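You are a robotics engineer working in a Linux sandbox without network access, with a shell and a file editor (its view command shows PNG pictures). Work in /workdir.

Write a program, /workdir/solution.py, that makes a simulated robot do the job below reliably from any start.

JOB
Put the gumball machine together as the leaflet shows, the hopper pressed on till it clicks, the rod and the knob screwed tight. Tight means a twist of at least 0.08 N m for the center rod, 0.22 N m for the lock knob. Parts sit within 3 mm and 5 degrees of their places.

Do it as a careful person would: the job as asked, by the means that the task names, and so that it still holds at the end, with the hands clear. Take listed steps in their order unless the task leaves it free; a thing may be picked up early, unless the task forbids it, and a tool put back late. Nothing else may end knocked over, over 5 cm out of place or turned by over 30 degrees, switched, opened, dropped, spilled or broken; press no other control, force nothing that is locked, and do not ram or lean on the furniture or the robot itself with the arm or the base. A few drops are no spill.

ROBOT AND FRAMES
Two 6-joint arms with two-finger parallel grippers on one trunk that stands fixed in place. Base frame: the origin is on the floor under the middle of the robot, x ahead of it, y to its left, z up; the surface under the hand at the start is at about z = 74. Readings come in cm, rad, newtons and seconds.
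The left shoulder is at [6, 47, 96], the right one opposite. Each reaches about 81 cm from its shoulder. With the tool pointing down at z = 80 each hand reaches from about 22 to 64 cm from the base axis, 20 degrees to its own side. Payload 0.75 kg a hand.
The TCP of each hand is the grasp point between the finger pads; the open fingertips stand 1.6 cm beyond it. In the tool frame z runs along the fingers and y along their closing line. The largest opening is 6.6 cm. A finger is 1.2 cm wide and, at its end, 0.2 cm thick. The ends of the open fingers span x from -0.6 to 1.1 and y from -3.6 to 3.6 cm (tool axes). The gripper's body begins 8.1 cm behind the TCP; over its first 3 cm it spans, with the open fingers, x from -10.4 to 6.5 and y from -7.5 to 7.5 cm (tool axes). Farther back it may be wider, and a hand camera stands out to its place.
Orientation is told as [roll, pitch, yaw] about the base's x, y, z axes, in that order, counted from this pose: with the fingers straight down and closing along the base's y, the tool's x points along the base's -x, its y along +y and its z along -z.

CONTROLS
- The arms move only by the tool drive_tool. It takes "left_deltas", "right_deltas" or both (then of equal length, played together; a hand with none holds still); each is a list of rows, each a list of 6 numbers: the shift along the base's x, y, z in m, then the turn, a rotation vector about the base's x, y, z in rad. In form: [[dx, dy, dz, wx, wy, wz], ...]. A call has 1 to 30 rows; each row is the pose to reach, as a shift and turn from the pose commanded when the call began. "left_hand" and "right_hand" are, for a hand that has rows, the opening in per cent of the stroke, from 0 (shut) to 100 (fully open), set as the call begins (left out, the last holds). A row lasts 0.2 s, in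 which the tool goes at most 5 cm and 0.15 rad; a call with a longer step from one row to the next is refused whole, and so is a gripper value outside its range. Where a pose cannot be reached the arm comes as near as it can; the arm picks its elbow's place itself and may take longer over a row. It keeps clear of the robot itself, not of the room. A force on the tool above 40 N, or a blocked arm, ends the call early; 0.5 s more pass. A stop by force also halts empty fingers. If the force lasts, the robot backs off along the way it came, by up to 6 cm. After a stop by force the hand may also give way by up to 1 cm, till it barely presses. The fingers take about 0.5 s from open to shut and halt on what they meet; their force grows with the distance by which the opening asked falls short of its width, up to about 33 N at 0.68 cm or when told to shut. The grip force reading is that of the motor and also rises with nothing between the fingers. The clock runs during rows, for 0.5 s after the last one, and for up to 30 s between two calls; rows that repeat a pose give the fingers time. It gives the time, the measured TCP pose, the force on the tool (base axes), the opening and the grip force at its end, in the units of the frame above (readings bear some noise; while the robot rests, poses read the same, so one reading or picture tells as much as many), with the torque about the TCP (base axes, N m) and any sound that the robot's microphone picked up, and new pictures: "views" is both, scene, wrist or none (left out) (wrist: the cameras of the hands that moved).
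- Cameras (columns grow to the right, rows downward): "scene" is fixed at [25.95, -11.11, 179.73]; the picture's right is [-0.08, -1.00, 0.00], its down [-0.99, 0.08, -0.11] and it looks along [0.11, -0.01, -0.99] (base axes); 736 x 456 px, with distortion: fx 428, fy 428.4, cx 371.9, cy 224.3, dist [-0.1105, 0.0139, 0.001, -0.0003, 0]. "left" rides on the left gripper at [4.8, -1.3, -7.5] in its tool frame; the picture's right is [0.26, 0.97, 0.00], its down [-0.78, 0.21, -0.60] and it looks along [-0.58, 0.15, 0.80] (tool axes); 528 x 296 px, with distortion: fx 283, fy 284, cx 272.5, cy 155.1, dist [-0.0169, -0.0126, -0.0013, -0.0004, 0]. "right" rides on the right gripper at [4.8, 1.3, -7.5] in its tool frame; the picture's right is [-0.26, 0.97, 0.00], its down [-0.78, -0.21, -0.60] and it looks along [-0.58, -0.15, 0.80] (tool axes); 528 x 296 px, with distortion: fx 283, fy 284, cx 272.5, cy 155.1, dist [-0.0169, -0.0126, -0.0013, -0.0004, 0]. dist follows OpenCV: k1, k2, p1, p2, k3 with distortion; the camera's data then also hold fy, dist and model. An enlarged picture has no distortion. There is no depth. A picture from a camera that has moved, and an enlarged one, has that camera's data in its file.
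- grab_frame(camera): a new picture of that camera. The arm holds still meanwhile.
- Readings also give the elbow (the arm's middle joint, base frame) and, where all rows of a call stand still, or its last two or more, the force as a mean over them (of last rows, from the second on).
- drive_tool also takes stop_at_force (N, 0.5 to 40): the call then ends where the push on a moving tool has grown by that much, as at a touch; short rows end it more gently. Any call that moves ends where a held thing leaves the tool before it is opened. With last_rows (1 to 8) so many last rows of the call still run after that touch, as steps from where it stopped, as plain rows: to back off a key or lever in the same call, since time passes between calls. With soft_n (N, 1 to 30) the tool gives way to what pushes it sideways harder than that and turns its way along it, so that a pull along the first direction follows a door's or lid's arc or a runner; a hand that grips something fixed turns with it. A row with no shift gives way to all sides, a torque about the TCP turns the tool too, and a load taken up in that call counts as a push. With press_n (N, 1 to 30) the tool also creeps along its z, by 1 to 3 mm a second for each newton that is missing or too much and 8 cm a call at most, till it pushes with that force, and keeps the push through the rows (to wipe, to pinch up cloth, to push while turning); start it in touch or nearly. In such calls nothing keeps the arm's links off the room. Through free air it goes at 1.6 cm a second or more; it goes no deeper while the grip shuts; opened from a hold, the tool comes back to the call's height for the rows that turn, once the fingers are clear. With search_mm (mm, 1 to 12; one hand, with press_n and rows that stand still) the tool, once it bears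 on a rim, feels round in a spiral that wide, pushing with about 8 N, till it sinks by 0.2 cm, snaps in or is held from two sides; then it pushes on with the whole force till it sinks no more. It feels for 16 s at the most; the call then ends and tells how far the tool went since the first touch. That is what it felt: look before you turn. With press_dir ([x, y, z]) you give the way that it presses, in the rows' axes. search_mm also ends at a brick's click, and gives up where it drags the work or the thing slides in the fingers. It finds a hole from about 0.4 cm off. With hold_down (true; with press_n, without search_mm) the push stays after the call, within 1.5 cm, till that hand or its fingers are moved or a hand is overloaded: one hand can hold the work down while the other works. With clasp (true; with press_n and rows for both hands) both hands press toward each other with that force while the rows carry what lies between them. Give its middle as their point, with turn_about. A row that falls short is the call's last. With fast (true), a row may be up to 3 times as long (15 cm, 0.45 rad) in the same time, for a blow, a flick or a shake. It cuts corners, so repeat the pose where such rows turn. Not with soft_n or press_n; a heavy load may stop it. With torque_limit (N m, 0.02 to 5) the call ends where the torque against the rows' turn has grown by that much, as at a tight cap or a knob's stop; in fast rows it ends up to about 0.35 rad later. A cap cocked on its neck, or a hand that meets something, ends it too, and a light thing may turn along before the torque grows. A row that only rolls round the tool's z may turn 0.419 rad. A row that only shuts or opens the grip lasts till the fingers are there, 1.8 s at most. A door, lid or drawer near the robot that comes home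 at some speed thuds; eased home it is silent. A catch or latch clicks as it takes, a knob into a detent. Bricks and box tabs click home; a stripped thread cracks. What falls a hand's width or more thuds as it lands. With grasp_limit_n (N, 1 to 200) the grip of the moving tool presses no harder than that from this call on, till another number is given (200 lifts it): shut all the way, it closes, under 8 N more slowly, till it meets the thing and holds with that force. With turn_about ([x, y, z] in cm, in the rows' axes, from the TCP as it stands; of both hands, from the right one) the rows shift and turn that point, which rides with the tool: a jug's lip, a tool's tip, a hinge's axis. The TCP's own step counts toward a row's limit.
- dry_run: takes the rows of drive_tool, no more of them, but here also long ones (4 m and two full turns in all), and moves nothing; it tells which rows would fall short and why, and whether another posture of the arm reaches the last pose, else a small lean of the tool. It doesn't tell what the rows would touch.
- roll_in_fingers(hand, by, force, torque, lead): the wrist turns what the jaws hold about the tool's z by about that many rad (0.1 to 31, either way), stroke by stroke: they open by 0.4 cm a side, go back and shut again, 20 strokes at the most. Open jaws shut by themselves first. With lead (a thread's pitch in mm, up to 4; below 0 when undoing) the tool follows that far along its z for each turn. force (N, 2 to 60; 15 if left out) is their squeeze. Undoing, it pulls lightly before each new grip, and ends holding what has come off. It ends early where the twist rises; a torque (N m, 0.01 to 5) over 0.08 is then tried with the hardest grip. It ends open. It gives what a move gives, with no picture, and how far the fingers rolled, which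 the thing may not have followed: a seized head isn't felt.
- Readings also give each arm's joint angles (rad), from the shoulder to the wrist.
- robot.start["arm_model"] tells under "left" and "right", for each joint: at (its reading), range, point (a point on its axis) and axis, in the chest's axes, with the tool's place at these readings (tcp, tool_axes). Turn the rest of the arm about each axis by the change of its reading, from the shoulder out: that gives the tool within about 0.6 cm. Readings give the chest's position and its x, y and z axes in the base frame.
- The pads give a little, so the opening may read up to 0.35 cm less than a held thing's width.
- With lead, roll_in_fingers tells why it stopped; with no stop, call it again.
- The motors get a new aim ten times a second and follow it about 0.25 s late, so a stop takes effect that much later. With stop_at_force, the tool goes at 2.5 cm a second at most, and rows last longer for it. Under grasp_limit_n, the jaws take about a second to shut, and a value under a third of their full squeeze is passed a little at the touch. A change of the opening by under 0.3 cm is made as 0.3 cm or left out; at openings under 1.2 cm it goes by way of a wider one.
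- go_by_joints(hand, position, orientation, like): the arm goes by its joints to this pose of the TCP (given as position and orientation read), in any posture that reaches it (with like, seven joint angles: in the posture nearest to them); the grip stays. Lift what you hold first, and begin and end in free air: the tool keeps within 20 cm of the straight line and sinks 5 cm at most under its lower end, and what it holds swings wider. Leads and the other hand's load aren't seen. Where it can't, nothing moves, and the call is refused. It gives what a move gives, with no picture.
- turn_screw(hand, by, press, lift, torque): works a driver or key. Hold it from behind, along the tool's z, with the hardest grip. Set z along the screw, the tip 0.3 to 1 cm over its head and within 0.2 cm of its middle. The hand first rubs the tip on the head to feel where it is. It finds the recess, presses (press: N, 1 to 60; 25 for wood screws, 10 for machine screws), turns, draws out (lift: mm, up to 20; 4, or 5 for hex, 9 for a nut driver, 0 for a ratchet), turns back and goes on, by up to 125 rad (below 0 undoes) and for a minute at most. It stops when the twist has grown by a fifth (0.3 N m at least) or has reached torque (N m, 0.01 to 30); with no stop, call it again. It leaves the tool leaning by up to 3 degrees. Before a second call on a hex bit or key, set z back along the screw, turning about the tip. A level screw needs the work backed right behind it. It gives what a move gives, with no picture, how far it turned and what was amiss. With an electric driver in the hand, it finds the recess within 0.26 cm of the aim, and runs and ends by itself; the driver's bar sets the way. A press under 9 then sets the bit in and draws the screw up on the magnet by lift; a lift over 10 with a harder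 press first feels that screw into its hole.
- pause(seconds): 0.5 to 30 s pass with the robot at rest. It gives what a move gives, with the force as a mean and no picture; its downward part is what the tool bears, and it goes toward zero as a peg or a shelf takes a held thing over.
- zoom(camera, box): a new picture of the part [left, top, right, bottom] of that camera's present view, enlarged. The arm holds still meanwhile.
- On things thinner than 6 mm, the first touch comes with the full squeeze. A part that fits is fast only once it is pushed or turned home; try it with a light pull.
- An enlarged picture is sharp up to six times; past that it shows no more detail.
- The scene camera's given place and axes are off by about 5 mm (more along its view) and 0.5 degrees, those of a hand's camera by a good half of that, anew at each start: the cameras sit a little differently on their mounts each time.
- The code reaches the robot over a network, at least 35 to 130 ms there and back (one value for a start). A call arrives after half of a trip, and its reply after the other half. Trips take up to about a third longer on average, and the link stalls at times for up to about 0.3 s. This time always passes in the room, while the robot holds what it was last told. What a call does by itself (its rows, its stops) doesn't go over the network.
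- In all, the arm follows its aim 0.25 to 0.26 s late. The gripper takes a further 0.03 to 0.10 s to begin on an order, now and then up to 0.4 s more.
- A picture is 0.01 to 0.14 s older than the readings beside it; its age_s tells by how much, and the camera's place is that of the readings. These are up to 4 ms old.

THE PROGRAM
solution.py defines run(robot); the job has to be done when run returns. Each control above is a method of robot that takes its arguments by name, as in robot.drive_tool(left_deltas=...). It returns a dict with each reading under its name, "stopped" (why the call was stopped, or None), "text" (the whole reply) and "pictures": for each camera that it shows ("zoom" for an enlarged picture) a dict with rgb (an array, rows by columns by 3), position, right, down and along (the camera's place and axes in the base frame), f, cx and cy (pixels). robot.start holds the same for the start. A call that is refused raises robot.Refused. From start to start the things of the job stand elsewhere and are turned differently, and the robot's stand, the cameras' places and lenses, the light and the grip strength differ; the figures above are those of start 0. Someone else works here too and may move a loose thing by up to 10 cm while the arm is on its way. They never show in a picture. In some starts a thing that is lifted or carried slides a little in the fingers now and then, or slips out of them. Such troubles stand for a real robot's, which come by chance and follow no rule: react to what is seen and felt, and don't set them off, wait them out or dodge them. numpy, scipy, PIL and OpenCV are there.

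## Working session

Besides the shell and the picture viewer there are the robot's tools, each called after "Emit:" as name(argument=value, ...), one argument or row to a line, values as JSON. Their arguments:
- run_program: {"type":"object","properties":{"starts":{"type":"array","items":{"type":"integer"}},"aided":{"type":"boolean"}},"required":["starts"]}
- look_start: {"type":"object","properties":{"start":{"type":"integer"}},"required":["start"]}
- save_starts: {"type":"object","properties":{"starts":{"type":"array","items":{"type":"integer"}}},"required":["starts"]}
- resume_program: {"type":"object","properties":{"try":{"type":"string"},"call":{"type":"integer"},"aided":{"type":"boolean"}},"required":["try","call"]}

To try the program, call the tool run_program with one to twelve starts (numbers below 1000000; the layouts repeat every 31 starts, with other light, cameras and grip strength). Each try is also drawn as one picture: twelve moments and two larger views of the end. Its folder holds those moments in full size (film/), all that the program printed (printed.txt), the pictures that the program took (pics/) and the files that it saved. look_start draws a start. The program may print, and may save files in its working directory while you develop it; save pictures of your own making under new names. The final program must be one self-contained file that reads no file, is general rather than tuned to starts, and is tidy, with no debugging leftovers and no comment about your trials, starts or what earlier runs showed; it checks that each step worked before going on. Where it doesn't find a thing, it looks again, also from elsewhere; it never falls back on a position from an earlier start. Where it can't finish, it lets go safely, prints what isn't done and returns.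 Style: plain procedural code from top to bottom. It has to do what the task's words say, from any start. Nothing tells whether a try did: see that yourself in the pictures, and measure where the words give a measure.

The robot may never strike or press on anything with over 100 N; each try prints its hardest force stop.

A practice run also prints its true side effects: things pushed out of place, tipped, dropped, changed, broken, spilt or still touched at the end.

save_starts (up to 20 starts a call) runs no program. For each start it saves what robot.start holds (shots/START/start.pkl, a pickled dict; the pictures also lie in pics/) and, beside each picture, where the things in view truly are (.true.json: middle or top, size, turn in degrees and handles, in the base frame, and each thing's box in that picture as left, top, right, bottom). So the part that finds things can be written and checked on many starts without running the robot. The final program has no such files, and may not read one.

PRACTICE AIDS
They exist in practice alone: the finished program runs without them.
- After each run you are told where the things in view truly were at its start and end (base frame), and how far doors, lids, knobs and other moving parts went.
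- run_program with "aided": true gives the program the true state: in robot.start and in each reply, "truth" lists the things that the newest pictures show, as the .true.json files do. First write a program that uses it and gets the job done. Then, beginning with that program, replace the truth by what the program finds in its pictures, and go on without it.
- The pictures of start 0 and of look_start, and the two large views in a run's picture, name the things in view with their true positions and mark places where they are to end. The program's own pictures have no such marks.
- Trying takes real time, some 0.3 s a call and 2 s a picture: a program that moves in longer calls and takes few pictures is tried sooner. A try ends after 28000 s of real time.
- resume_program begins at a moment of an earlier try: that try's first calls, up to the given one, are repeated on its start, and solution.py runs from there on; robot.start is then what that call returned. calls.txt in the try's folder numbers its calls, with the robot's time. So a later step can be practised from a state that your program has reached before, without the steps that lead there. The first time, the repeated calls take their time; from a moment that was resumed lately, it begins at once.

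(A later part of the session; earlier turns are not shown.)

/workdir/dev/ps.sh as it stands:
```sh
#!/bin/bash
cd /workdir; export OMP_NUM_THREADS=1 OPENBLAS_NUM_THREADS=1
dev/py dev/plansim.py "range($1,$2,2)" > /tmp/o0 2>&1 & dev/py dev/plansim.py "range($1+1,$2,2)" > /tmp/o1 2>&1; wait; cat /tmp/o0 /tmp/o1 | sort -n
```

```bash
cd /workdir; cat src/h_screwing.py; cat dev/xlib4.py dev/xfull.py; cat dev/mk.sh
```

```text
# ---------------------------------------------------------------- screwing

# For each screwed part: the twist (N m) beyond which it counts as tight, and its height then.
THREADS = {"rod": (0.17, 12.3), "knob": (0.27, 22.2)}
FLATS = {"rod": 6, "knob": 12}
PITCH = 0.1
STROKE = np.pi / 3
FREE_STROKES = 31


def roll(world, angle, wait=0, push=0.0, **options):
    """Turns the right hand about its own axis. It follows the thread down and gives way to what pushes it."""
    axes = turn([0, 0, world["aim"]["right"][0]])
    force = (world["reply"].get("right_mean force") or np.zeros(3)) @ axes - push * UP
    give = axes @ ((force - np.clip(force, -1, 1)) * [0.012, 0.06, 0.03])
    reply = nudge(world, give - UP * PITCH * angle / (2 * np.pi), angle, wait, **options)
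    if reply["stopped"] or not latched(world):
        raise Trouble("the hand was stopped while it turned" if reply["stopped"] else "the hopper has come loose")
    return reply["right_moment"][2]


def roll_back(world, name, angle):
    nudge(world, np.zeros(3), -angle, 2, width=GRIPS[name][1] + 1.3, fast=True)


def straddle(world, name):
    """Sets the open fingers, upright, on both sides of a part that stands in its place, square to two flats."""
    flats, place = FLATS.get(name, 12), placed(world, name)
    tools = [pose(place[:3, 3], yaw=yaw_of(place) + 2 * np.pi * k / flats) @ pose(UP * GRIPS[name][0] - DOWN @ TIP, DOWN) for k in range(flats)]
    tool = min(tools, key=lambda tool: abs(joints_for("right", tool)[5] + STROKE / 2))
    set_fingers(world, "right", open_width(name, tool), 2)
    glide(world, "right", [raised(tool, 0.3)], pace=1.0)
    watch_seat(world, name)
    settle(world, "right", pose(placed(world, name)[:3, 3] - place[:3, 3]) @ tool, TIP * [0, 0, 1], 0.06, 8, 0.7)
    world["way"]["right"] = np.zeros(6)
    drive(world, "right", [joints_for("right", world["read"]["right"]) + world["bias"]["right"]] * 2)


def run_down(world, name):
    """Runs a part down the free length of its thread with a light grip, noting the twist that reads as none."""
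    twists = world["idle twists"]
    while len(twists) < FREE_STROKES and (len(twists) < 6 or np.mean(twists[-2:]) < np.median(twists) + 0.08):
        twists.append(roll(world, STROKE, 3, width=0, grasp_limit_n=14))
        print("   ", len(twists), twists[-1], world["reply"]["right_mean force"], opening(world, "right"), tr(name))  # DBG
        roll_back(world, name, STROKE)
    return np.median(twists)


def seated(world):
    return max(world["twists"]) > 0.05


def tight(world, name):
    return np.mean(sorted(world["twists"])[-3:]) > THREADS[name][0]


def note_twist(world, twist_now, idle):
    if twist_now - idle > 0.03:
        twist_now = (twist_now + call(world, "pause", seconds=0.5)["right_moment"][2]) / 2
    world["twists"].append(twist_now - idle)
    print("   ", 0, round(twist_now - idle, 3), world["reply"]["right_mean force"], opening(world, "right"), tr("knob" if "knob" in machine(world) else "rod"), tr("base"))  # DBG


def shut_on(world, name, force):
    set_fingers(world, "right", 0, 5, grasp_limit_n=force)
    if abs(opening(world, "right") - GRIPS[name][1]) > 0.3:
        raise Trouble(f"the {name} didn't come between the fingers")
    return opening(world, "right")


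def find_flats(world, name):
    """Feels round a part for where it is narrowest, and leaves the open fingers square to these flats."""
    side, widths = 2 * np.pi / FLATS[name], []
    for _ in range(6):
        widths.append(shut_on(world, name, 7))
        roll_back(world, name, side / 6)
    flats = np.angle(-np.exp(-2j * np.pi * np.arange(6) / 6) @ widths) / FLATS[name]
    print("    flats", widths, round(np.degrees(flats)))  # DBG
    nudge(world, np.zeros(3), flats - 0.02)


def light_stroke(world, name, idle):
    """Turns a part on with a light grip, and no farther than to where it begins to bear."""
    shut_on(world, name, 14)
    for _ in range(3):
        if not seated(world):
            note_twist(world, roll(world, STROKE / 3), idle)


def firm_stroke(world, name, idle):
    """Turns a part on by one of its sides, in small steps and with the hardest grip, bearing down on it."""
    find_flats(world, name)
    shut_on(world, name, 7)
    roll(world, 0.0, width=0, grasp_limit_n=14)
    for _ in range(72 // FLATS[name]):
        if not tight(world, name):
            note_twist(world, roll(world, 2 * np.pi / 72, push=6.0, width=0, grasp_limit_n=200), idle)


def tighten(world, name, idle):
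    """Goes on stroke by stroke, each at the same height on the part, until the twist has clearly passed the mark."""
    height = lambda: forward("right", world["aim"]["right"])[0][2, 3]
    level = height()
    for _ in range(20):
        if tight(world, name):
            return
        if seated(world):
            firm_stroke(world, name, idle)
        else:
            light_stroke(world, name, idle)
            level -= PITCH * STROKE / (2 * np.pi)
        nudge(world, UP * max(level - height(), 0))
        roll_back(world, name, 0 if seated(world) else STROKE)
    raise Trouble(f"the {name} doesn't get tight")


def screw_down(world, name):
    fix_aim(world, "right")
    straddle(world, name)
    idle = run_down(world, name)
    mark(world, name + "_run")  # DBG
    tighten(world, name, idle)
    pin(world, name, THREADS[name][1])


def true_rel(name):
    if name not in TRUTH or 'base' not in TRUTH: return ''
    b,x=TRUTH['base'],TRUTH[name]; d=turn([0,0,-np.radians(b['yaw'])])@(np.array(x['centre'])-b['centre'])
    return 'true rel %s foot %.1f yaw %.0f tilt %d base %s %s'%(d[:2].round(2),x['foot_top_z'][0]-74,wrap(x['yaw']-b['yaw'],360),x['tilt'],b['centre'][:2],b['yaw'])
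def tr(n): x=TRUTH.get(n); return x and (x['centre'],x['yaw'])
def true_w(name):
    if name not in TRUTH or 'base' not in TRUTH: return ''
    x=TRUTH[name]; b=TRUTH['base']; d=np.array(x['centre'])-b['centre']
    return 'TRUE %s foot %.1f yaw %.0f tilt %d'%(d[:2].round(1),x['foot_top_z'][0]-74,x['yaw']-b['yaw'],x['tilt'])
def report(world,tag,name):
    print('  ',tag,name,(off_seat(world,name)*[10,10,10,57,57,57]).round(1),true_w(name),'w',opening(world,'right'))
MARKS={}
def mark(world,tag):
    MARKS[tag]=MARKS.get(tag,0)+1
    print('T',world['reply']['clock'],end=' '); checkpoint(world,tag+('' if MARKS[tag]==1 else str(MARKS[tag])))
def main(robot): real_run(robot)
#!/bin/bash
cd /workdir; cat src/*.py dev/devrun.py "$@" > solution.py; python3 -m py_compile solution.py && rm -rf __pycache__
```

Emit:
resume_program(
  try="060_start12",
  call=1028,
  aided=true,
)

```text
start 12: the program ran to its end; ended at 2164 s after 263 calls; force stops 0; side effects: none; picture: runs/061_start12/film.png
truly, at the start (base frame, cm): machine base middle [45.6, -14.2, 78.5], turned -95.0 degrees; coin cup middle [31.3, -17.3, 75.9], turned 142.0 degrees; coin mechanism middle [33.5, 8.8, 76.2], turned 19.0 degrees; candy wheel middle [58.2, -0.6, 75.2], turned -72.0 degrees; brush plate middle [60.2, -13.7, 74.8], turned 105.0 degrees; globe middle [49.8, -50.2, 78.8], turned 140.0 degrees; sealing ring middle [29.5, -32.7, 74.6], turned 118.0 degrees; machine lid middle [45.7, -30.9, 75.5], turned 94.0 degrees; hopper middle [64.0, 17.9, 76.5], turned -134.0 degrees; center rod middle [58.3, -27.5, 79.9], turned 90.0 degrees; lock knob middle [34.0, -4.9, 75.0], turned 137.0 degrees
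truly, at the end (base frame, cm): machine base middle [42.9, -17.7, 78.5], turned -95.0 degrees; coin mechanism middle [37.8, -17.2, 80.6], turned -95.0 degrees; candy wheel middle [42.9, -17.6, 84.9], turned -94.0 degrees; brush plate middle [43.0, -17.7, 85.3], turned 23.0 degrees; globe middle [43.0, -17.7, 88.4], turned 165.0 degrees; machine lid middle [42.8, -17.7, 94.6], turned -148.0 degrees; hopper middle [42.9, -17.7, 85.0], turned 84.0 degrees; lock knob middle [42.9, -17.7, 97.2], turned 25.0 degrees; gumball machine leaflet middle [81.7, -17.8, 87.3], turned -92.0 degrees
snap
```

```bash
cd /workdir; cat runs/061_start12/dbg.txt | cut -c1-220
```

```text
idle 0.05
free -1
[[ -2.   -4.   -6.   -8.  -10.  -12.  -14.  -16.  -18.  -20.  -22.  -24. ]
 [ -1.   -1.2  -1.4  -1.3  -6.8  -7.5  -7.3 -10.1  -9.7 -11.3 -21.2 -21.4]
 [ 20.   10.   10.   13.3   0.   13.3  -3.3 -16.7  -6.7  -3.3   6.7  13.3]]
free 1
[[-22.  -20.  -18.  -16.  -14.  -12.  -10.   -8.   -6.   -4.   -2.    0. ]
 [-21.6 -22.3 -24.7 -13.7 -16.  -15.6 -14.4  -7.3  -6.1  -6.   -6.   -6. ]
 [-26.7 -10.  -16.7  36.7  13.3  20.   16.7   3.3   3.3  -6.7  10.   13.3]]
    0 -0.01 [1.23, -0.46, 0.0] 2.74 ([42.9, -17.7, 97.3], -2.0) ([42.9, -17.7, 78.5], -95.0)
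    0 0.03 [2.91, 0.55, 1.89] 2.74 ([42.9, -17.7, 97.3], -22.0) ([42.9, -17.7, 78.5], -95.0)
    0 0.0 [1.84, -1.07, 0.56] 2.74 ([42.9, -17.7, 97.3], -42.0) ([42.9, -17.7, 78.5], -95.0)
    0 0.0 [-0.31, -1.66, -0.05] 2.74 ([42.9, -17.7, 97.3], -62.0) ([42.9, -17.7, 78.5], -95.0)
    0 0.0 [0.59, -1.04, 0.84] 2.74 ([42.9, -17.6, 97.3], -82.0) ([42.9, -17.7, 78.5], -95.0)
    0 0.0 [-0.62, -1.82, 2.1] 2.74 ([42.9, -17.6, 97.3], -102.0) ([42.9, -17.7, 78.5], -95.0)
    0 -0.03 [1.2, -0.67, 0.13] 2.74 ([42.9, -17.7, 97.2], -121.0) ([42.9, -17.7, 78.5], -95.0)
    0 0.01 [0.44, -1.31, 0.04] 2.74 ([42.9, -17.7, 97.2], -141.0) ([42.9, -17.7, 78.5], -95.0)
    0 0.0 [-0.55, -1.99, 2.69] 2.74 ([42.9, -17.6, 97.2], -161.0) ([42.9, -17.7, 78.5], -95.0)
    0 0.0 [1.04, 0.22, 1.43] 2.74 ([42.9, -17.7, 97.2], 179.0) ([42.9, -17.7, 78.5], -95.0)
    0 0.02 [0.42, -0.95, 0.78] 2.74 ([42.9, -17.6, 97.2], 159.0) ([42.9, -17.7, 78.5], -95.0)
    0 0.01 [-0.85, -2.28, 1.0] 2.74 ([42.9, -17.6, 97.2], 139.0) ([42.9, -17.7, 78.5], -95.0)
    0 0.03 [0.0, -0.69, 2.01] 2.74 ([42.9, -17.6, 97.2], 119.0) ([42.9, -17.7, 78.5], -95.0)
    0 0.045 [0.39, -0.15, 1.12] 2.74 ([42.9, -17.6, 97.2], 99.0) ([42.9, -17.7, 78.5], -95.0)
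    0 0.03 [1.26, -1.13, 1.53] 2.74 ([42.9, -17.6, 97.2], 92.0) ([42.9, -17.7, 78.5], -95.0)
    0 0.115 [-0.56, -1.15, 0.16] 2.7 ([42.9, -17.6, 97.2], 83.0) ([42.9, -17.7, 78.5], -95.0)
    flats [2.74, 2.74, 2.74, 2.77, 2.77, 2.74] -2
    0 0.11 [-0.63, -0.29, 0.8] 2.66 ([42.9, -17.6, 97.2], 79.0) ([42.9, -17.6, 78.5], -95.0)
    0 0.16 [0.23, -0.24, 4.85] 2.66 ([42.9, -17.6, 97.2], 74.0) ([42.9, -17.6, 78.5], -95.0)
    0 0.165 [-0.24, -0.86, 3.26] 2.66 ([42.9, -17.6, 97.2], 69.0) ([42.9, -17.6, 78.5], -95.0)
    0 0.15 [-0.63, -0.67, 4.87] 2.66 ([42.9, -17.6, 97.2], 65.0) ([42.9, -17.6, 78.5], -95.0)
    0 0.175 [0.36, -0.38, 4.33] 2.66 ([42.9, -17.6, 97.2], 60.0) ([42.9, -17.6, 78.5], -95.0)
    0 0.19 [0.62, -0.18, 5.32] 2.66 ([42.9, -17.6, 97.2], 55.0) ([42.9, -17.6, 78.5], -95.0)
    flats [2.74, 2.74, 2.74, 2.77, 2.77, 2.74] -2
    0 0.21 [1.78, 1.11, 7.88] 2.66 ([42.9, -17.6, 97.2], 55.0) ([42.9, -17.6, 78.5], -95.0)
    0 0.19 [0.4, -0.19, 1.44] 2.66 ([42.9, -17.6, 97.2], 50.0) ([42.9, -17.6, 78.5], -95.0)
    0 0.2 [-0.98, -1.38, 0.23] 2.66 ([42.9, -17.6, 97.2], 45.0) ([42.9, -17.6, 78.5], -95.0)
    0 0.205 [0.81, -0.31, 10.0] 2.66 ([42.9, -17.6, 97.2], 41.0) ([42.9, -17.6, 78.5], -95.0)
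    0 0.25 [-0.98, -1.43, 1.29] 2.66 ([42.9, -17.6, 97.2], 37.0) ([42.9, -17.6, 78.5], -95.0)
    0 0.275 [0.6, -0.52, 3.6] 2.66 ([42.9, -17.6, 97.2], 32.0) ([42.9, -17.6, 78.5], -95.0)
    flats [2.74, 2.74, 2.74, 2.74, 2.77, 2.77] -7
    0 0.155 [-1.19, -0.64, 2.57] 2.66 ([42.9, -17.6, 97.2], 31.0) ([42.9, -17.6, 78.5], -95.0)
    0 0.28 [2.52, 1.5, 8.76] 2.66 ([42.9, -17.6, 97.2], 31.0) ([42.9, -17.6, 78.5], -95.0)
    0 0.26 [1.61, 0.53, 1.64] 2.66 ([42.9, -17.6, 97.2], 26.0) ([42.9, -17.6, 78.5], -95.0)
loaded -1
[[ -2.   -4.   -6.   -8.  -10.  -12.  -14.  -16.  -18.  -20.  -22.  -24. ]
 [-19.1 -15.6 -13.6 -11.6 -13.3 -13.5 -15.9 -15.9 -15.9 -15.9 -19.2 -21.2]
 [233.3 140.  116.7  96.7  36.7  10.   20.   33.3  36.7  30.  -33.3 -43.3]]
loaded 1
[[-22.  -20.  -18.  -16.  -14.  -12.  -10.   -8.   -6.   -4.   -2.    0. ]
 [-21.7 -21.7 -21.7 -21.7 -21.7 -22.2 -22.  -19.9 -20.  -14.3 -14.8 -14.8]
 [-26.7 -13.3   0.    6.7  70.   56.7  70.   83.3 110.  166.7 116.7  90. ]]
snap
cpu 1 calls 263
```

```bash
cd /workdir; dev/mk.sh dev/xlib4.py dev/xfull.py; (dev/ps.sh 0 31 > /tmp/ps.txt 2>&1 &)
```

```text
(no output)
```

Emit:
run_program(
  starts=[15,25,29,31,32,33,34,35],
  aided=true,
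)

```text
start 15: the program ran to its end; ended at 1920 s after 1117 calls; force stops 0; side effects: none; picture: runs/062_start15/film.png
truly, at the start (base frame, cm): machine base middle [43.1, -2.2, 78.5], turned -91.0 degrees; coin cup middle [30.3, 13.1, 75.9], turned -75.0 degrees; coin mechanism middle [53.2, 23.9, 76.2], turned -67.0 degrees; candy wheel middle [48.6, 11.9, 75.2], turned -124.0 degrees; brush plate middle [56.9, 1.0, 74.8], turned 140.0 degrees; globe middle [58.4, -30.3, 78.8], turned -39.0 degrees; sealing ring middle [28.4, -6.3, 74.6], turned -106.0 degrees; machine lid middle [30.2, -36.6, 75.5], turned -32.0 degrees; hopper middle [38.3, 25.6, 76.5], turned -9.0 degrees; center rod middle [53.3, -12.5, 79.9], turned 90.0 degrees; green plug middle [41.7, -46.3, 74.6], turned -90.0 degrees
truly, at the end (base frame, cm): machine base middle [38.5, -18.3, 78.5], turned -92.0 degrees; coin cup middle [39.2, -18.3, 80.1], turned -92.0 degrees; coin mechanism middle [33.3, -18.1, 80.7], turned -92.0 degrees; candy wheel middle [38.5, -18.3, 84.9], turned -128.0 degrees; brush plate middle [38.6, -18.2, 85.3], turned 146.0 degrees; globe middle [38.5, -18.1, 88.4], turned -74.0 degrees; sealing ring middle [38.5, -18.2, 93.1], turned -111.0 degrees; machine lid middle [38.4, -18.2, 94.6], turned -33.0 degrees; hopper middle [38.5, -18.3, 85.0], turned -93.0 degrees; center rod middle [38.5, -18.3, 91.8], turned 102.0 degrees; lock knob middle [38.5, -18.3, 97.2], turned -18.0 degrees; green lead middle [31.0, -51.5, 74.3]; green plug middle [41.7, -56.7, 74.6], turned -90.0 degrees; blue plug middle [41.8, -63.3, 74.6], turned -90.0 degrees; green plug middle [41.7, -46.3, 74.6], turned -90.0 degrees; green tray middle [46.6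, 59.5, 75.4], turned -90.0 degrees

start 25: the program ran to its end; ended at 2263 s after 1304 calls; force stops 0; side effects: none; picture: runs/062_start25/film.png
truly, at the start (base frame, cm): machine base middle [53.9, -16.4, 78.5], turned 172.0 degrees; coin cup middle [51.6, 0.1, 75.9], turned -141.0 degrees; coin mechanism middle [36.5, -7.6, 76.2], turned 64.0 degrees; candy wheel middle [41.4, 3.7, 75.2], turned 170.0 degrees; brush plate middle [67.1, 21.9, 74.8], turned 158.0 degrees; globe middle [62.6, -32.6, 78.8], turned 10.0 degrees; sealing ring middle [38.3, -23.3, 74.6], turned 97.0 degrees; machine lid middle [41.3, -37.2, 75.5], turned -175.0 degrees; hopper middle [42.2, 17.2, 76.5], turned -161.0 degrees; center rod middle [63.3, -17.5, 79.9], turned 90.0 degrees; lock knob middle [55.4, 9.3, 75.0], turned 118.0 degrees
truly, at the end (base frame, cm): machine base middle [39.5, -17.9, 78.5], turned 168.0 degrees; coin cup middle [39.4, -18.8, 80.1], turned 168.0 degrees; coin mechanism middle [40.6, -12.9, 80.7], turned 168.0 degrees; candy wheel middle [39.5, -18.0, 84.9], turned 108.0 degrees; brush plate middle [39.8, -18.2, 85.3], turned 46.0 degrees; globe middle [39.6, -18.0, 88.4], turned 92.0 degrees; sealing ring middle [39.6, -18.0, 93.1], turned 85.0 degrees; machine lid middle [39.6, -18.0, 94.6], turned -156.0 degrees; hopper middle [39.5, -17.9, 85.0], turned 168.0 degrees; center rod middle [39.5, -17.9, 91.8], turned 108.0 degrees; lock knob middle [39.5, -17.9, 97.2], turned 37.0 degrees; green lead middle [41.1, -56.5, 74.3]; green plug middle [51.8, -61.7, 74.6], turned -90.0 degrees; green plug middle [51.8, -51.3, 74.6], turned -90.0 degrees; blue plug middle [51.8, -68.3, 74.6], turned -90.0 degrees; green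 tray middle [56.6, 54.5, 75.4], turned -90.0 degrees

start 29: the program ran to its end; ended at 2062 s after 1205 calls; force stops 0; side effects: none; picture: runs/062_start29/film.png
truly, at the start (base frame, cm): machine base middle [35.9, 5.0, 78.5], turned -83.0 degrees; coin cup middle [36.2, 21.3, 75.9], turned 145.0 degrees; coin mechanism middle [55.4, 7.0, 76.2], turned 10.0 degrees; candy wheel middle [55.4, -2.4, 75.2], turned 19.0 degrees; brush plate middle [64.4, 15.6, 74.8], turned -171.0 degrees; globe middle [55.8, -36.8, 78.8], turned 156.0 degrees; sealing ring middle [47.9, -15.6, 74.6], turned 99.0 degrees; machine lid middle [32.8, -35.4, 75.5], turned -167.0 degrees; hopper middle [50.3, 26.6, 76.5], turned -146.0 degrees; center rod middle [58.3, -17.5, 79.9], turned 90.0 degrees; lock knob middle [30.4, -13.3, 75.0], turned 174.0 degrees
truly, at the end (base frame, cm): machine base middle [32.5, -19.3, 78.5], turned -83.0 degrees; coin cup middle [33.5, -19.1, 80.1], turned 97.0 degrees; coin mechanism middle [27.4, -20.0, 80.6], turned -84.0 degrees; brush plate middle [32.8, -19.1, 85.3], turned 154.0 degrees; globe middle [32.6, -19.4, 88.4], turned 160.0 degrees; sealing ring middle [32.6, -19.4, 93.1], turned 104.0 degrees; machine lid middle [32.6, -19.3, 94.6], turned -99.0 degrees; hopper middle [32.5, -19.3, 85.0], turned 97.0 degrees; center rod middle [32.5, -19.3, 91.8], turned 111.0 degrees; lock knob middle [32.5, -19.3, 97.2], turned 43.0 degrees; green lead middle [36.0, -56.5, 74.3]; green plug middle [46.7, -61.7, 74.6], turned -90.0 degrees; green plug middle [46.7, -51.3, 74.6], turned -90.0 degrees; blue plug middle [46.8, -68.3, 74.6], turned -90.0 degrees; green tray middle [51.6, 54.5, 75.4], turned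 -90.0 degrees

start 31: the program ran to its end; ended at 1915 s after 1120 calls; force stops 0; side effects: none; picture: runs/062_start31/film.png
truly, at the start (base frame, cm): machine base middle [41.5, -11.5, 78.5], turned 14.0 degrees; coin cup middle [33.0, 3.4, 75.9], turned -93.0 degrees; coin mechanism middle [35.0, 12.0, 76.2], turned 121.0 degrees; candy wheel middle [63.9, 2.9, 75.2], turned 34.0 degrees; brush plate middle [46.6, 14.6, 74.8], turned 11.0 degrees; globe middle [55.3, -43.5, 78.8], turned -126.0 degrees; sealing ring middle [36.9, -27.3, 74.6], turned 117.0 degrees; machine lid middle [37.5, -41.4, 75.5], turned 103.0 degrees; hopper middle [46.8, 4.0, 76.5], turned -90.0 degrees; center rod middle [58.3, -27.5, 79.9], turned 90.0 degrees; lock knob middle [65.8, -11.8, 75.0], turned 93.0 degrees
truly, at the end (base frame, cm): machine base middle [41.2, -11.7, 78.5], turned 15.0 degrees; coin cup middle [41.0, -11.0, 80.1], turned 15.0 degrees; coin mechanism middle [42.5, -16.8, 80.6], turned 15.0 degrees; candy wheel middle [41.2, -11.8, 84.9], turned 13.0 degrees; brush plate middle [41.3, -12.1, 85.3], turned 13.0 degrees; globe middle [41.2, -11.8, 88.4], turned -108.0 degrees; sealing ring middle [41.2, -11.8, 93.1], turned -166.0 degrees; machine lid middle [41.2, -11.8, 94.6], turned 119.0 degrees; hopper middle [41.2, -11.7, 85.0], turned -165.0 degrees; center rod middle [41.2, -11.7, 91.8], turned 45.0 degrees; lock knob middle [41.2, -11.7, 97.2], turned 29.0 degrees; green lead middle [36.0, -66.5, 74.3]; green plug middle [46.7, -61.3, 74.6], turned -90.0 degrees; green plug middle [46.7, -71.7, 74.6], turned -90.0 degrees; green tray middle [51.6, 44.5, 75.4], turned -90.0 degrees; blue plug middle [46.8, -78.3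, 74.6], turned -90.0 degrees

start 32: the program ran to its end; ended at 2011 s after 1163 calls; force stops 0; side effects: none; picture: runs/062_start32/film.png
truly, at the start (base frame, cm): machine base middle [56.2, -16.9, 78.5], turned 109.0 degrees; coin cup middle [32.3, 1.8, 75.9], turned 124.0 degrees; coin mechanism middle [34.1, 13.3, 76.2], turned -155.0 degrees; candy wheel middle [40.1, -15.4, 75.2], turned -57.0 degrees; brush plate middle [50.2, 15.3, 74.8], turned -168.0 degrees; globe middle [60.4, -40.7, 78.8], turned 96.0 degrees; sealing ring middle [43.5, -33.8, 74.6], turned -118.0 degrees; machine lid middle [34.2, -47.6, 75.5], turned -90.0 degrees; hopper middle [47.2, 3.1, 76.5], turned -12.0 degrees; center rod middle [58.3, -27.5, 79.9], turned 90.0 degrees; lock knob middle [57.1, 5.1, 75.0], turned 159.0 degrees
truly, at the end (base frame, cm): machine base middle [43.8, -17.6, 78.5], turned 107.0 degrees; coin cup middle [43.1, -17.8, 80.1], turned 108.0 degrees; coin mechanism middle [48.7, -16.1, 80.7], turned 107.0 degrees; candy wheel middle [43.8, -17.6, 84.9], turned 162.0 degrees; brush plate middle [44.0, -17.6, 85.3], turned 105.0 degrees; globe middle [43.8, -17.6, 88.4], turned 173.0 degrees; sealing ring middle [43.8, -17.6, 93.1], turned -97.0 degrees; machine lid middle [43.7, -17.6, 94.6], turned -73.0 degrees; hopper middle [43.8, -17.6, 85.0], turned -73.0 degrees; center rod middle [43.8, -17.6, 91.8], turned 167.0 degrees; lock knob middle [43.8, -17.6, 97.2], turned 73.0 degrees; green lead middle [36.0, -66.5, 74.3]; green plug middle [46.7, -61.3, 74.6], turned -90.0 degrees; green plug middle [46.7, -71.7, 74.6], turned -90.0 degrees; green tray middle [51.6, 44.5, 75.4], turned -90.0 degrees; blue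 plug middle [46.8, -78.3, 74.6], turned -90.0 degrees

start 33: the program ran to its end; ended at 2038 s after 1159 calls; force stops 0; side effects: none; picture: runs/062_start33/film.png
truly, at the start (base frame, cm): machine base middle [54.3, -14.5, 78.5], turned -90.0 degrees; coin cup middle [44.9, -1.1, 75.9], turned 34.0 degrees; coin mechanism middle [31.5, 14.3, 76.2], turned 171.0 degrees; candy wheel middle [33.2, -12.0, 75.2], turned 154.0 degrees; brush plate middle [60.6, 4.8, 74.8], turned -38.0 degrees; globe middle [52.4, -46.1, 78.8], turned -19.0 degrees; sealing ring middle [40.1, -28.4, 74.6], turned 140.0 degrees; machine lid middle [37.9, -42.8, 75.5], turned 179.0 degrees; hopper middle [42.9, 12.7, 76.5], turned -172.0 degrees; center rod middle [58.3, -27.5, 79.9], turned 90.0 degrees; lock knob middle [67.0, -19.0, 75.0], turned 130.0 degrees
truly, at the end (base frame, cm): machine base middle [45.8, -17.1, 78.5], turned -96.0 degrees; coin cup middle [46.6, -17.2, 80.1], turned 85.0 degrees; coin mechanism middle [40.7, -16.7, 80.7], turned -96.0 degrees; brush plate middle [45.7, -17.1, 85.3], turned -98.0 degrees; globe middle [45.9, -17.2, 88.4], turned 10.0 degrees; sealing ring middle [45.9, -17.2, 93.1], turned 167.0 degrees; machine lid middle [45.8, -17.2, 94.6], turned -155.0 degrees; hopper middle [45.8, -17.1, 85.0], turned 84.0 degrees; center rod middle [45.8, -17.1, 91.8], turned 114.0 degrees; lock knob middle [45.8, -17.1, 97.2], turned 141.0 degrees; green lead middle [36.0, -66.5, 74.3]; green plug middle [46.7, -61.3, 74.6], turned -90.0 degrees; green plug middle [46.7, -71.7, 74.6], turned -90.0 degrees; green tray middle [51.6, 44.5, 75.4], turned -90.0 degrees; blue plug middle [46.8, -78.3, 74.6], turned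 -90.0 degrees

start 34: the program ran to its end; ended at 99 s after 114 calls; force stops 0; side effects: none; picture: runs/062_start34/film.png
truly, at the start (base frame, cm): machine base middle [48.0, -11.4, 78.5], turned 25.0 degrees; coin cup middle [32.9, -10.3, 75.9], turned 50.0 degrees; coin mechanism middle [31.7, 3.6, 76.2], turned -15.0 degrees; candy wheel middle [63.4, -1.6, 75.2], turned 83.0 degrees; brush plate middle [60.6, 12.7, 74.8], turned 21.0 degrees; globe middle [57.5, -39.5, 78.8], turned 2.0 degrees; sealing ring middle [35.2, -28.7, 74.6], turned 126.0 degrees; machine lid middle [42.7, -45.9, 75.5], turned -1.0 degrees; hopper middle [46.8, 5.8, 76.5], turned 70.0 degrees; center rod middle [58.3, -27.5, 79.9], turned 90.0 degrees; lock knob middle [63.6, -17.0, 75.0], turned -56.0 degrees
truly, at the end (base frame, cm): machine base middle [48.0, -11.4, 78.5], turned 25.0 degrees; coin cup middle [32.9, -10.3, 75.9], turned 50.0 degrees; coin mechanism middle [31.7, 3.6, 76.2], turned -15.0 degrees; candy wheel middle [63.4, -1.6, 75.2], turned 83.0 degrees; brush plate middle [60.6, 12.7, 74.8], turned 21.0 degrees; globe middle [57.5, -39.5, 78.8], turned 2.0 degrees; sealing ring middle [35.2, -28.7, 74.6], turned 126.0 degrees; machine lid middle [42.7, -45.9, 75.5], turned -1.0 degrees; hopper middle [46.8, 5.8, 76.5], turned 70.0 degrees; center rod middle [58.3, -27.5, 79.9], turned 90.0 degrees; lock knob middle [63.6, -17.0, 75.0], turned -56.0 degrees; green lead middle [36.0, -66.5, 74.3]; green plug middle [46.7, -61.3, 74.6], turned -90.0 degrees; green plug middle [46.7, -71.7, 74.6], turned -90.0 degrees; green tray middle [51.6, 44.5, 75.4], turned -90.0 degrees; blue plug middle [46.8, -78.3, 74.6], turned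 -90.0 degrees

start 35: the program ran to its end; ended at 2004 s after 1169 calls; force stops 0; side effects: none; picture: runs/062_start35/film.png
truly, at the start (base frame, cm): machine base middle [40.1, -6.5, 78.5], turned -90.0 degrees; coin cup middle [43.9, 18.6, 75.9], turned -11.0 degrees; coin mechanism middle [35.8, 22.6, 76.2], turned 83.0 degrees; candy wheel middle [60.9, 24.3, 75.2], turned 15.0 degrees; brush plate middle [57.2, -2.0, 74.8], turned -161.0 degrees; globe middle [58.2, -36.3, 78.8], turned -154.0 degrees; sealing ring middle [27.2, -18.0, 74.6], turned -87.0 degrees; machine lid middle [34.6, -36.1, 75.5], turned -19.0 degrees; hopper middle [32.6, 10.6, 76.5], turned 112.0 degrees; center rod middle [53.3, -17.5, 79.9], turned 90.0 degrees; lock knob middle [44.2, 7.6, 75.0], turned -59.0 degrees; green plug middle [41.7, -51.3, 74.6], turned -90.0 degrees; gumball machine leaflet middle [77.7, -6.7, 87.3], turned -90.0 degrees
truly, at the end (base frame, cm): machine base middle [38.8, -13.9, 78.5], turned -90.0 degrees; coin cup middle [39.6, -13.9, 80.1], turned -90.0 degrees; coin mechanism middle [33.7, -13.9, 80.7], turned -90.0 degrees; candy wheel middle [38.9, -14.0, 84.9], turned -30.0 degrees; brush plate middle [39.0, -13.8, 85.3], turned 148.0 degrees; globe middle [38.8, -14.1, 88.4], turned -90.0 degrees; sealing ring middle [38.8, -14.0, 93.1], turned -64.0 degrees; machine lid middle [38.8, -14.0, 94.6], turned -18.0 degrees; hopper middle [38.8, -13.9, 85.0], turned 90.0 degrees; center rod middle [38.8, -13.9, 91.8], turned 119.0 degrees; lock knob middle [38.8, -13.9, 97.2], turned -109.0 degrees; green lead middle [31.0, -56.5, 74.3]; green plug middle [41.7, -61.7, 74.6], turned -90.0 degrees; green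 plug middle [41.7, -51.3, 74.6], turned -90.0 degrees; blue plug middle [41.8, -68.3, 74.6], turned -90.0 degrees; green tray middle [46.6, 54.5, 75.4], turned -90.0 degrees
```

```bash
cd /workdir; grep -E "trying again|Stopped|put together|SLID|pop|thud|stuck|lost|Traceback" runs/062_start*/dbg.txt | cut -c1-220; tail -5 /tmp/ps.txt; echo; cat runs/062_start34/dbg.txt | cut -c1-200 | tail -40
```

```text
runs/062_start15/dbg.txt:wheel: the wheel slipped out of the fingers; trying again
runs/062_start15/dbg.txt:   lost ['wheel']
runs/062_start15/dbg.txt:The gumball machine is put together.
runs/062_start25/dbg.txt:   SLID cup right 0.23 0.42 [ 0.9  1.2 -5.8  0.9  1.1  0.1]
runs/062_start25/dbg.txt:The gumball machine is put together.
runs/062_start29/dbg.txt:mechanism: the mechanism didn't come between the fingers; trying again
runs/062_start29/dbg.txt:   lost ['mechanism']
runs/062_start29/dbg.txt:The gumball machine is put together.
runs/062_start31/dbg.txt:mechanism: the mechanism isn't where it was; trying again
runs/062_start31/dbg.txt:   lost ['mechanism']
runs/062_start31/dbg.txt:The gumball machine is put together.
runs/062_start32/dbg.txt:mechanism: the mechanism isn't where it was; trying again
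runs/062_start32/dbg.txt:   lost ['mechanism']
runs/062_start32/dbg.txt:The gumball machine is put together.
runs/062_start33/dbg.txt:cup: the base isn't where it was; trying again
runs/062_start33/dbg.txt:   lost ['base']
runs/062_start33/dbg.txt:The gumball machine is put together.
runs/062_start34/dbg.txt:Stopped: not found: globe, wheel, mechanism. Not done: cup, mechanism, hopper, wheel, plate, rod, globe, ring, lid, knob.
runs/062_start35/dbg.txt:cup: the cup slipped out of the fingers; trying again
runs/062_start35/dbg.txt:   lost ['cup']
runs/062_start35/dbg.txt:   SLID cup right 0.21 0.46 [-0.5  0.4 -6.2  1.4  3.6 -0. ]
runs/062_start35/dbg.txt:   SLID cup right 0.22 0.39 [-1.7 -0.5 -0.3  0.9  8.2 -0.7]
runs/062_start35/dbg.txt:The gumball machine is put together.
26 Sr6/0 (25) me>l0 ho~10 pl>l19 (34) [ 30. -16.] 35s
27 ri>r0 Sr8/0 cu>l0 (60) me>l0 ho~28 wh>l0 wh~19 ro~10 kn>l28 (68) [ 42. -12.] 30s
28 ri>r0 Sl18/9 Sr9/0 cu>l0 (60) me>l0 ho~28 wh>l19 pl>l0 kn>r28 (60) [ 39. -14.] 60s
29 kn>r10 Sr23/0 cu>l0 (42) me>l10 ho>l0 wh~19 pl>l28 ro~10 (42) [ 35. -17.] 26s
30 li>r28 kn>r0 Sr31/9 cu>l0 (42) ho>l0 wh~51 ro>r10 pl~28 li~28 (42) [ 44. -28.] 34s

   tried mechanism [28.75 39.75 74.  ] [0.14 0.11 0.12 0.12 0.15 0.13 0.18 0.16 0.13 0.14 0.11 0.1 ]
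   tried mechanism [78.  -5.5 74. ] [0.31 0.27 0.24 0.25 0.28 0.27 0.3  0.23 0.21 0.16 0.26 0.28]
   tried mechanism [ 32.25 -15.25  74.  ] [0.17 0.16 0.22 0.14 0.13 0.15 0.15 0.17 0.19 0.2  0.11 0.13]
   tried globe [49. 31. 74.] [0.19]
   tried wheel [ 76.5 -25.   74. ] [0.11 0.11]
   tried wheel [ 23.5  -14.25  74.  ] [0.17 0.16]
   tried wheel [ 76.75 -56.5   74.  ] [0.18 0.2 ]
   tried wheel [ 76.75 -11.75  74.  ] [0.2  0.21]
   tried wheel [45.75 15.5  74.  ] [0.12 0.12]
   tried mechanism [ 77.75 -24.5   74.  ] [0.2  0.25 0.23 0.3  0.27 0.21 0.2  0.3  0.21 0.16 0.14 0.19]
   tried mechanism [31.25 39.75 74.  ] []
   tried mechanism [ 77.75 -56.    74.  ] [0.27 0.28 0.21 0.2  0.21 0.22 0.21 0.2  0.16 0.15 0.19 0.28]
   tried mechanism [77.75 -6.75 74.  ] [0.18 0.19 0.19 0.18 0.16 0.2  0.21 0.28 0.17 0.14 0.13 0.16]
   tried mechanism [ 22.5  -22.25  74.  ] [0.12 0.13 0.06 0.1  0.26 0.13 0.12 0.17 0.17 0.18 0.19 0.1 ]
   tried globe [ 75. -14.  74.] [0.37]
   tried globe [ 67.25 -28.75  74.  ] [0.23]
   tried wheel [43.25 -2.25 74.  ] [0.23 0.24]
   tried wheel [ 50.5 -25.   74. ] [0.16 0.15]
   tried wheel [ 76.75 -21.5   74.  ] [0.16 0.18]
   tried wheel [ 43.25 -58.75  74.  ] [0.24]
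   tried wheel [21.  6. 74.] [0.21 0.21]
   tried mechanism [ 50.   -21.75  74.  ] [0.09 0.24 0.24 0.18 0.22 0.09 0.13 0.26 0.08 0.23 0.24 0.1 ]
   tried mechanism [77.75 -6.75 74.  ] [0.3  0.28 0.2  0.26 0.3  0.31 0.25 0.2  0.21 0.21 0.27 0.3 ]
   tried mechanism [ 77.75 -22.75  74.  ] [0.34 0.32 0.32 0.35 0.28 0.3  0.27 0.25 0.28 0.29 0.26 0.33]
   tried mechanism [45.25 -1.   74.  ] [0.23 0.2  0.21 0.14 0.15 0.1  0.21 0.19 0.14 0.16 0.16 0.19]
   tried mechanism [ 28.5 -60.   74. ] []
   tried globe [ 74.5 -56.5  74. ] [0.28]
   tried globe [ 32.   -53.25  74.  ] [0.22]
   tried wheel [ 76.75 -59.    74.  ] [0.17 0.18]
   tried wheel [ 76.75 -25.25  74.  ] [0.21 0.22]
   tried wheel [ 52.5  -58.75  74.  ] [0.17 0.18]
   tried wheel [76.75 15.25 74.  ] [0.21 0.21]
   tried wheel [77.    2.75 74.  ] [0.22 0.22]
   tried mechanism [18.   39.75 74.  ] [0.1  0.15 0.14 0.2  0.17 0.17 0.14 0.16 0.18 0.22 0.16 0.15]
   tried mechanism [ 77.75 -60.    74.  ] [0.12 0.13 0.14 0.17 0.18 0.12 0.13 0.12 0.11 0.14 0.14 0.11]
   tried mechanism [78. -6. 74.] [0.22 0.24 0.26 0.23 0.27 0.23 0.29 0.26 0.25 0.2  0.17 0.21]
   tried mechanism [42.75 -2.75 74.  ] [0.23 0.13 0.12 0.13 0.25 0.26 0.25 0.12 0.07 0.08 0.14 0.23]
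   tried mechanism [77.5  6.  74. ] [0.2  0.22 0.22 0.26 0.23 0.19 0.26 0.28 0.22 0.16 0.13 0.15]
Stopped: not found: globe, wheel, mechanism. Not done: cup, mechanism, hopper, wheel, plate, rod, globe, ring, lid, knob.
cpu 49 calls 114
```

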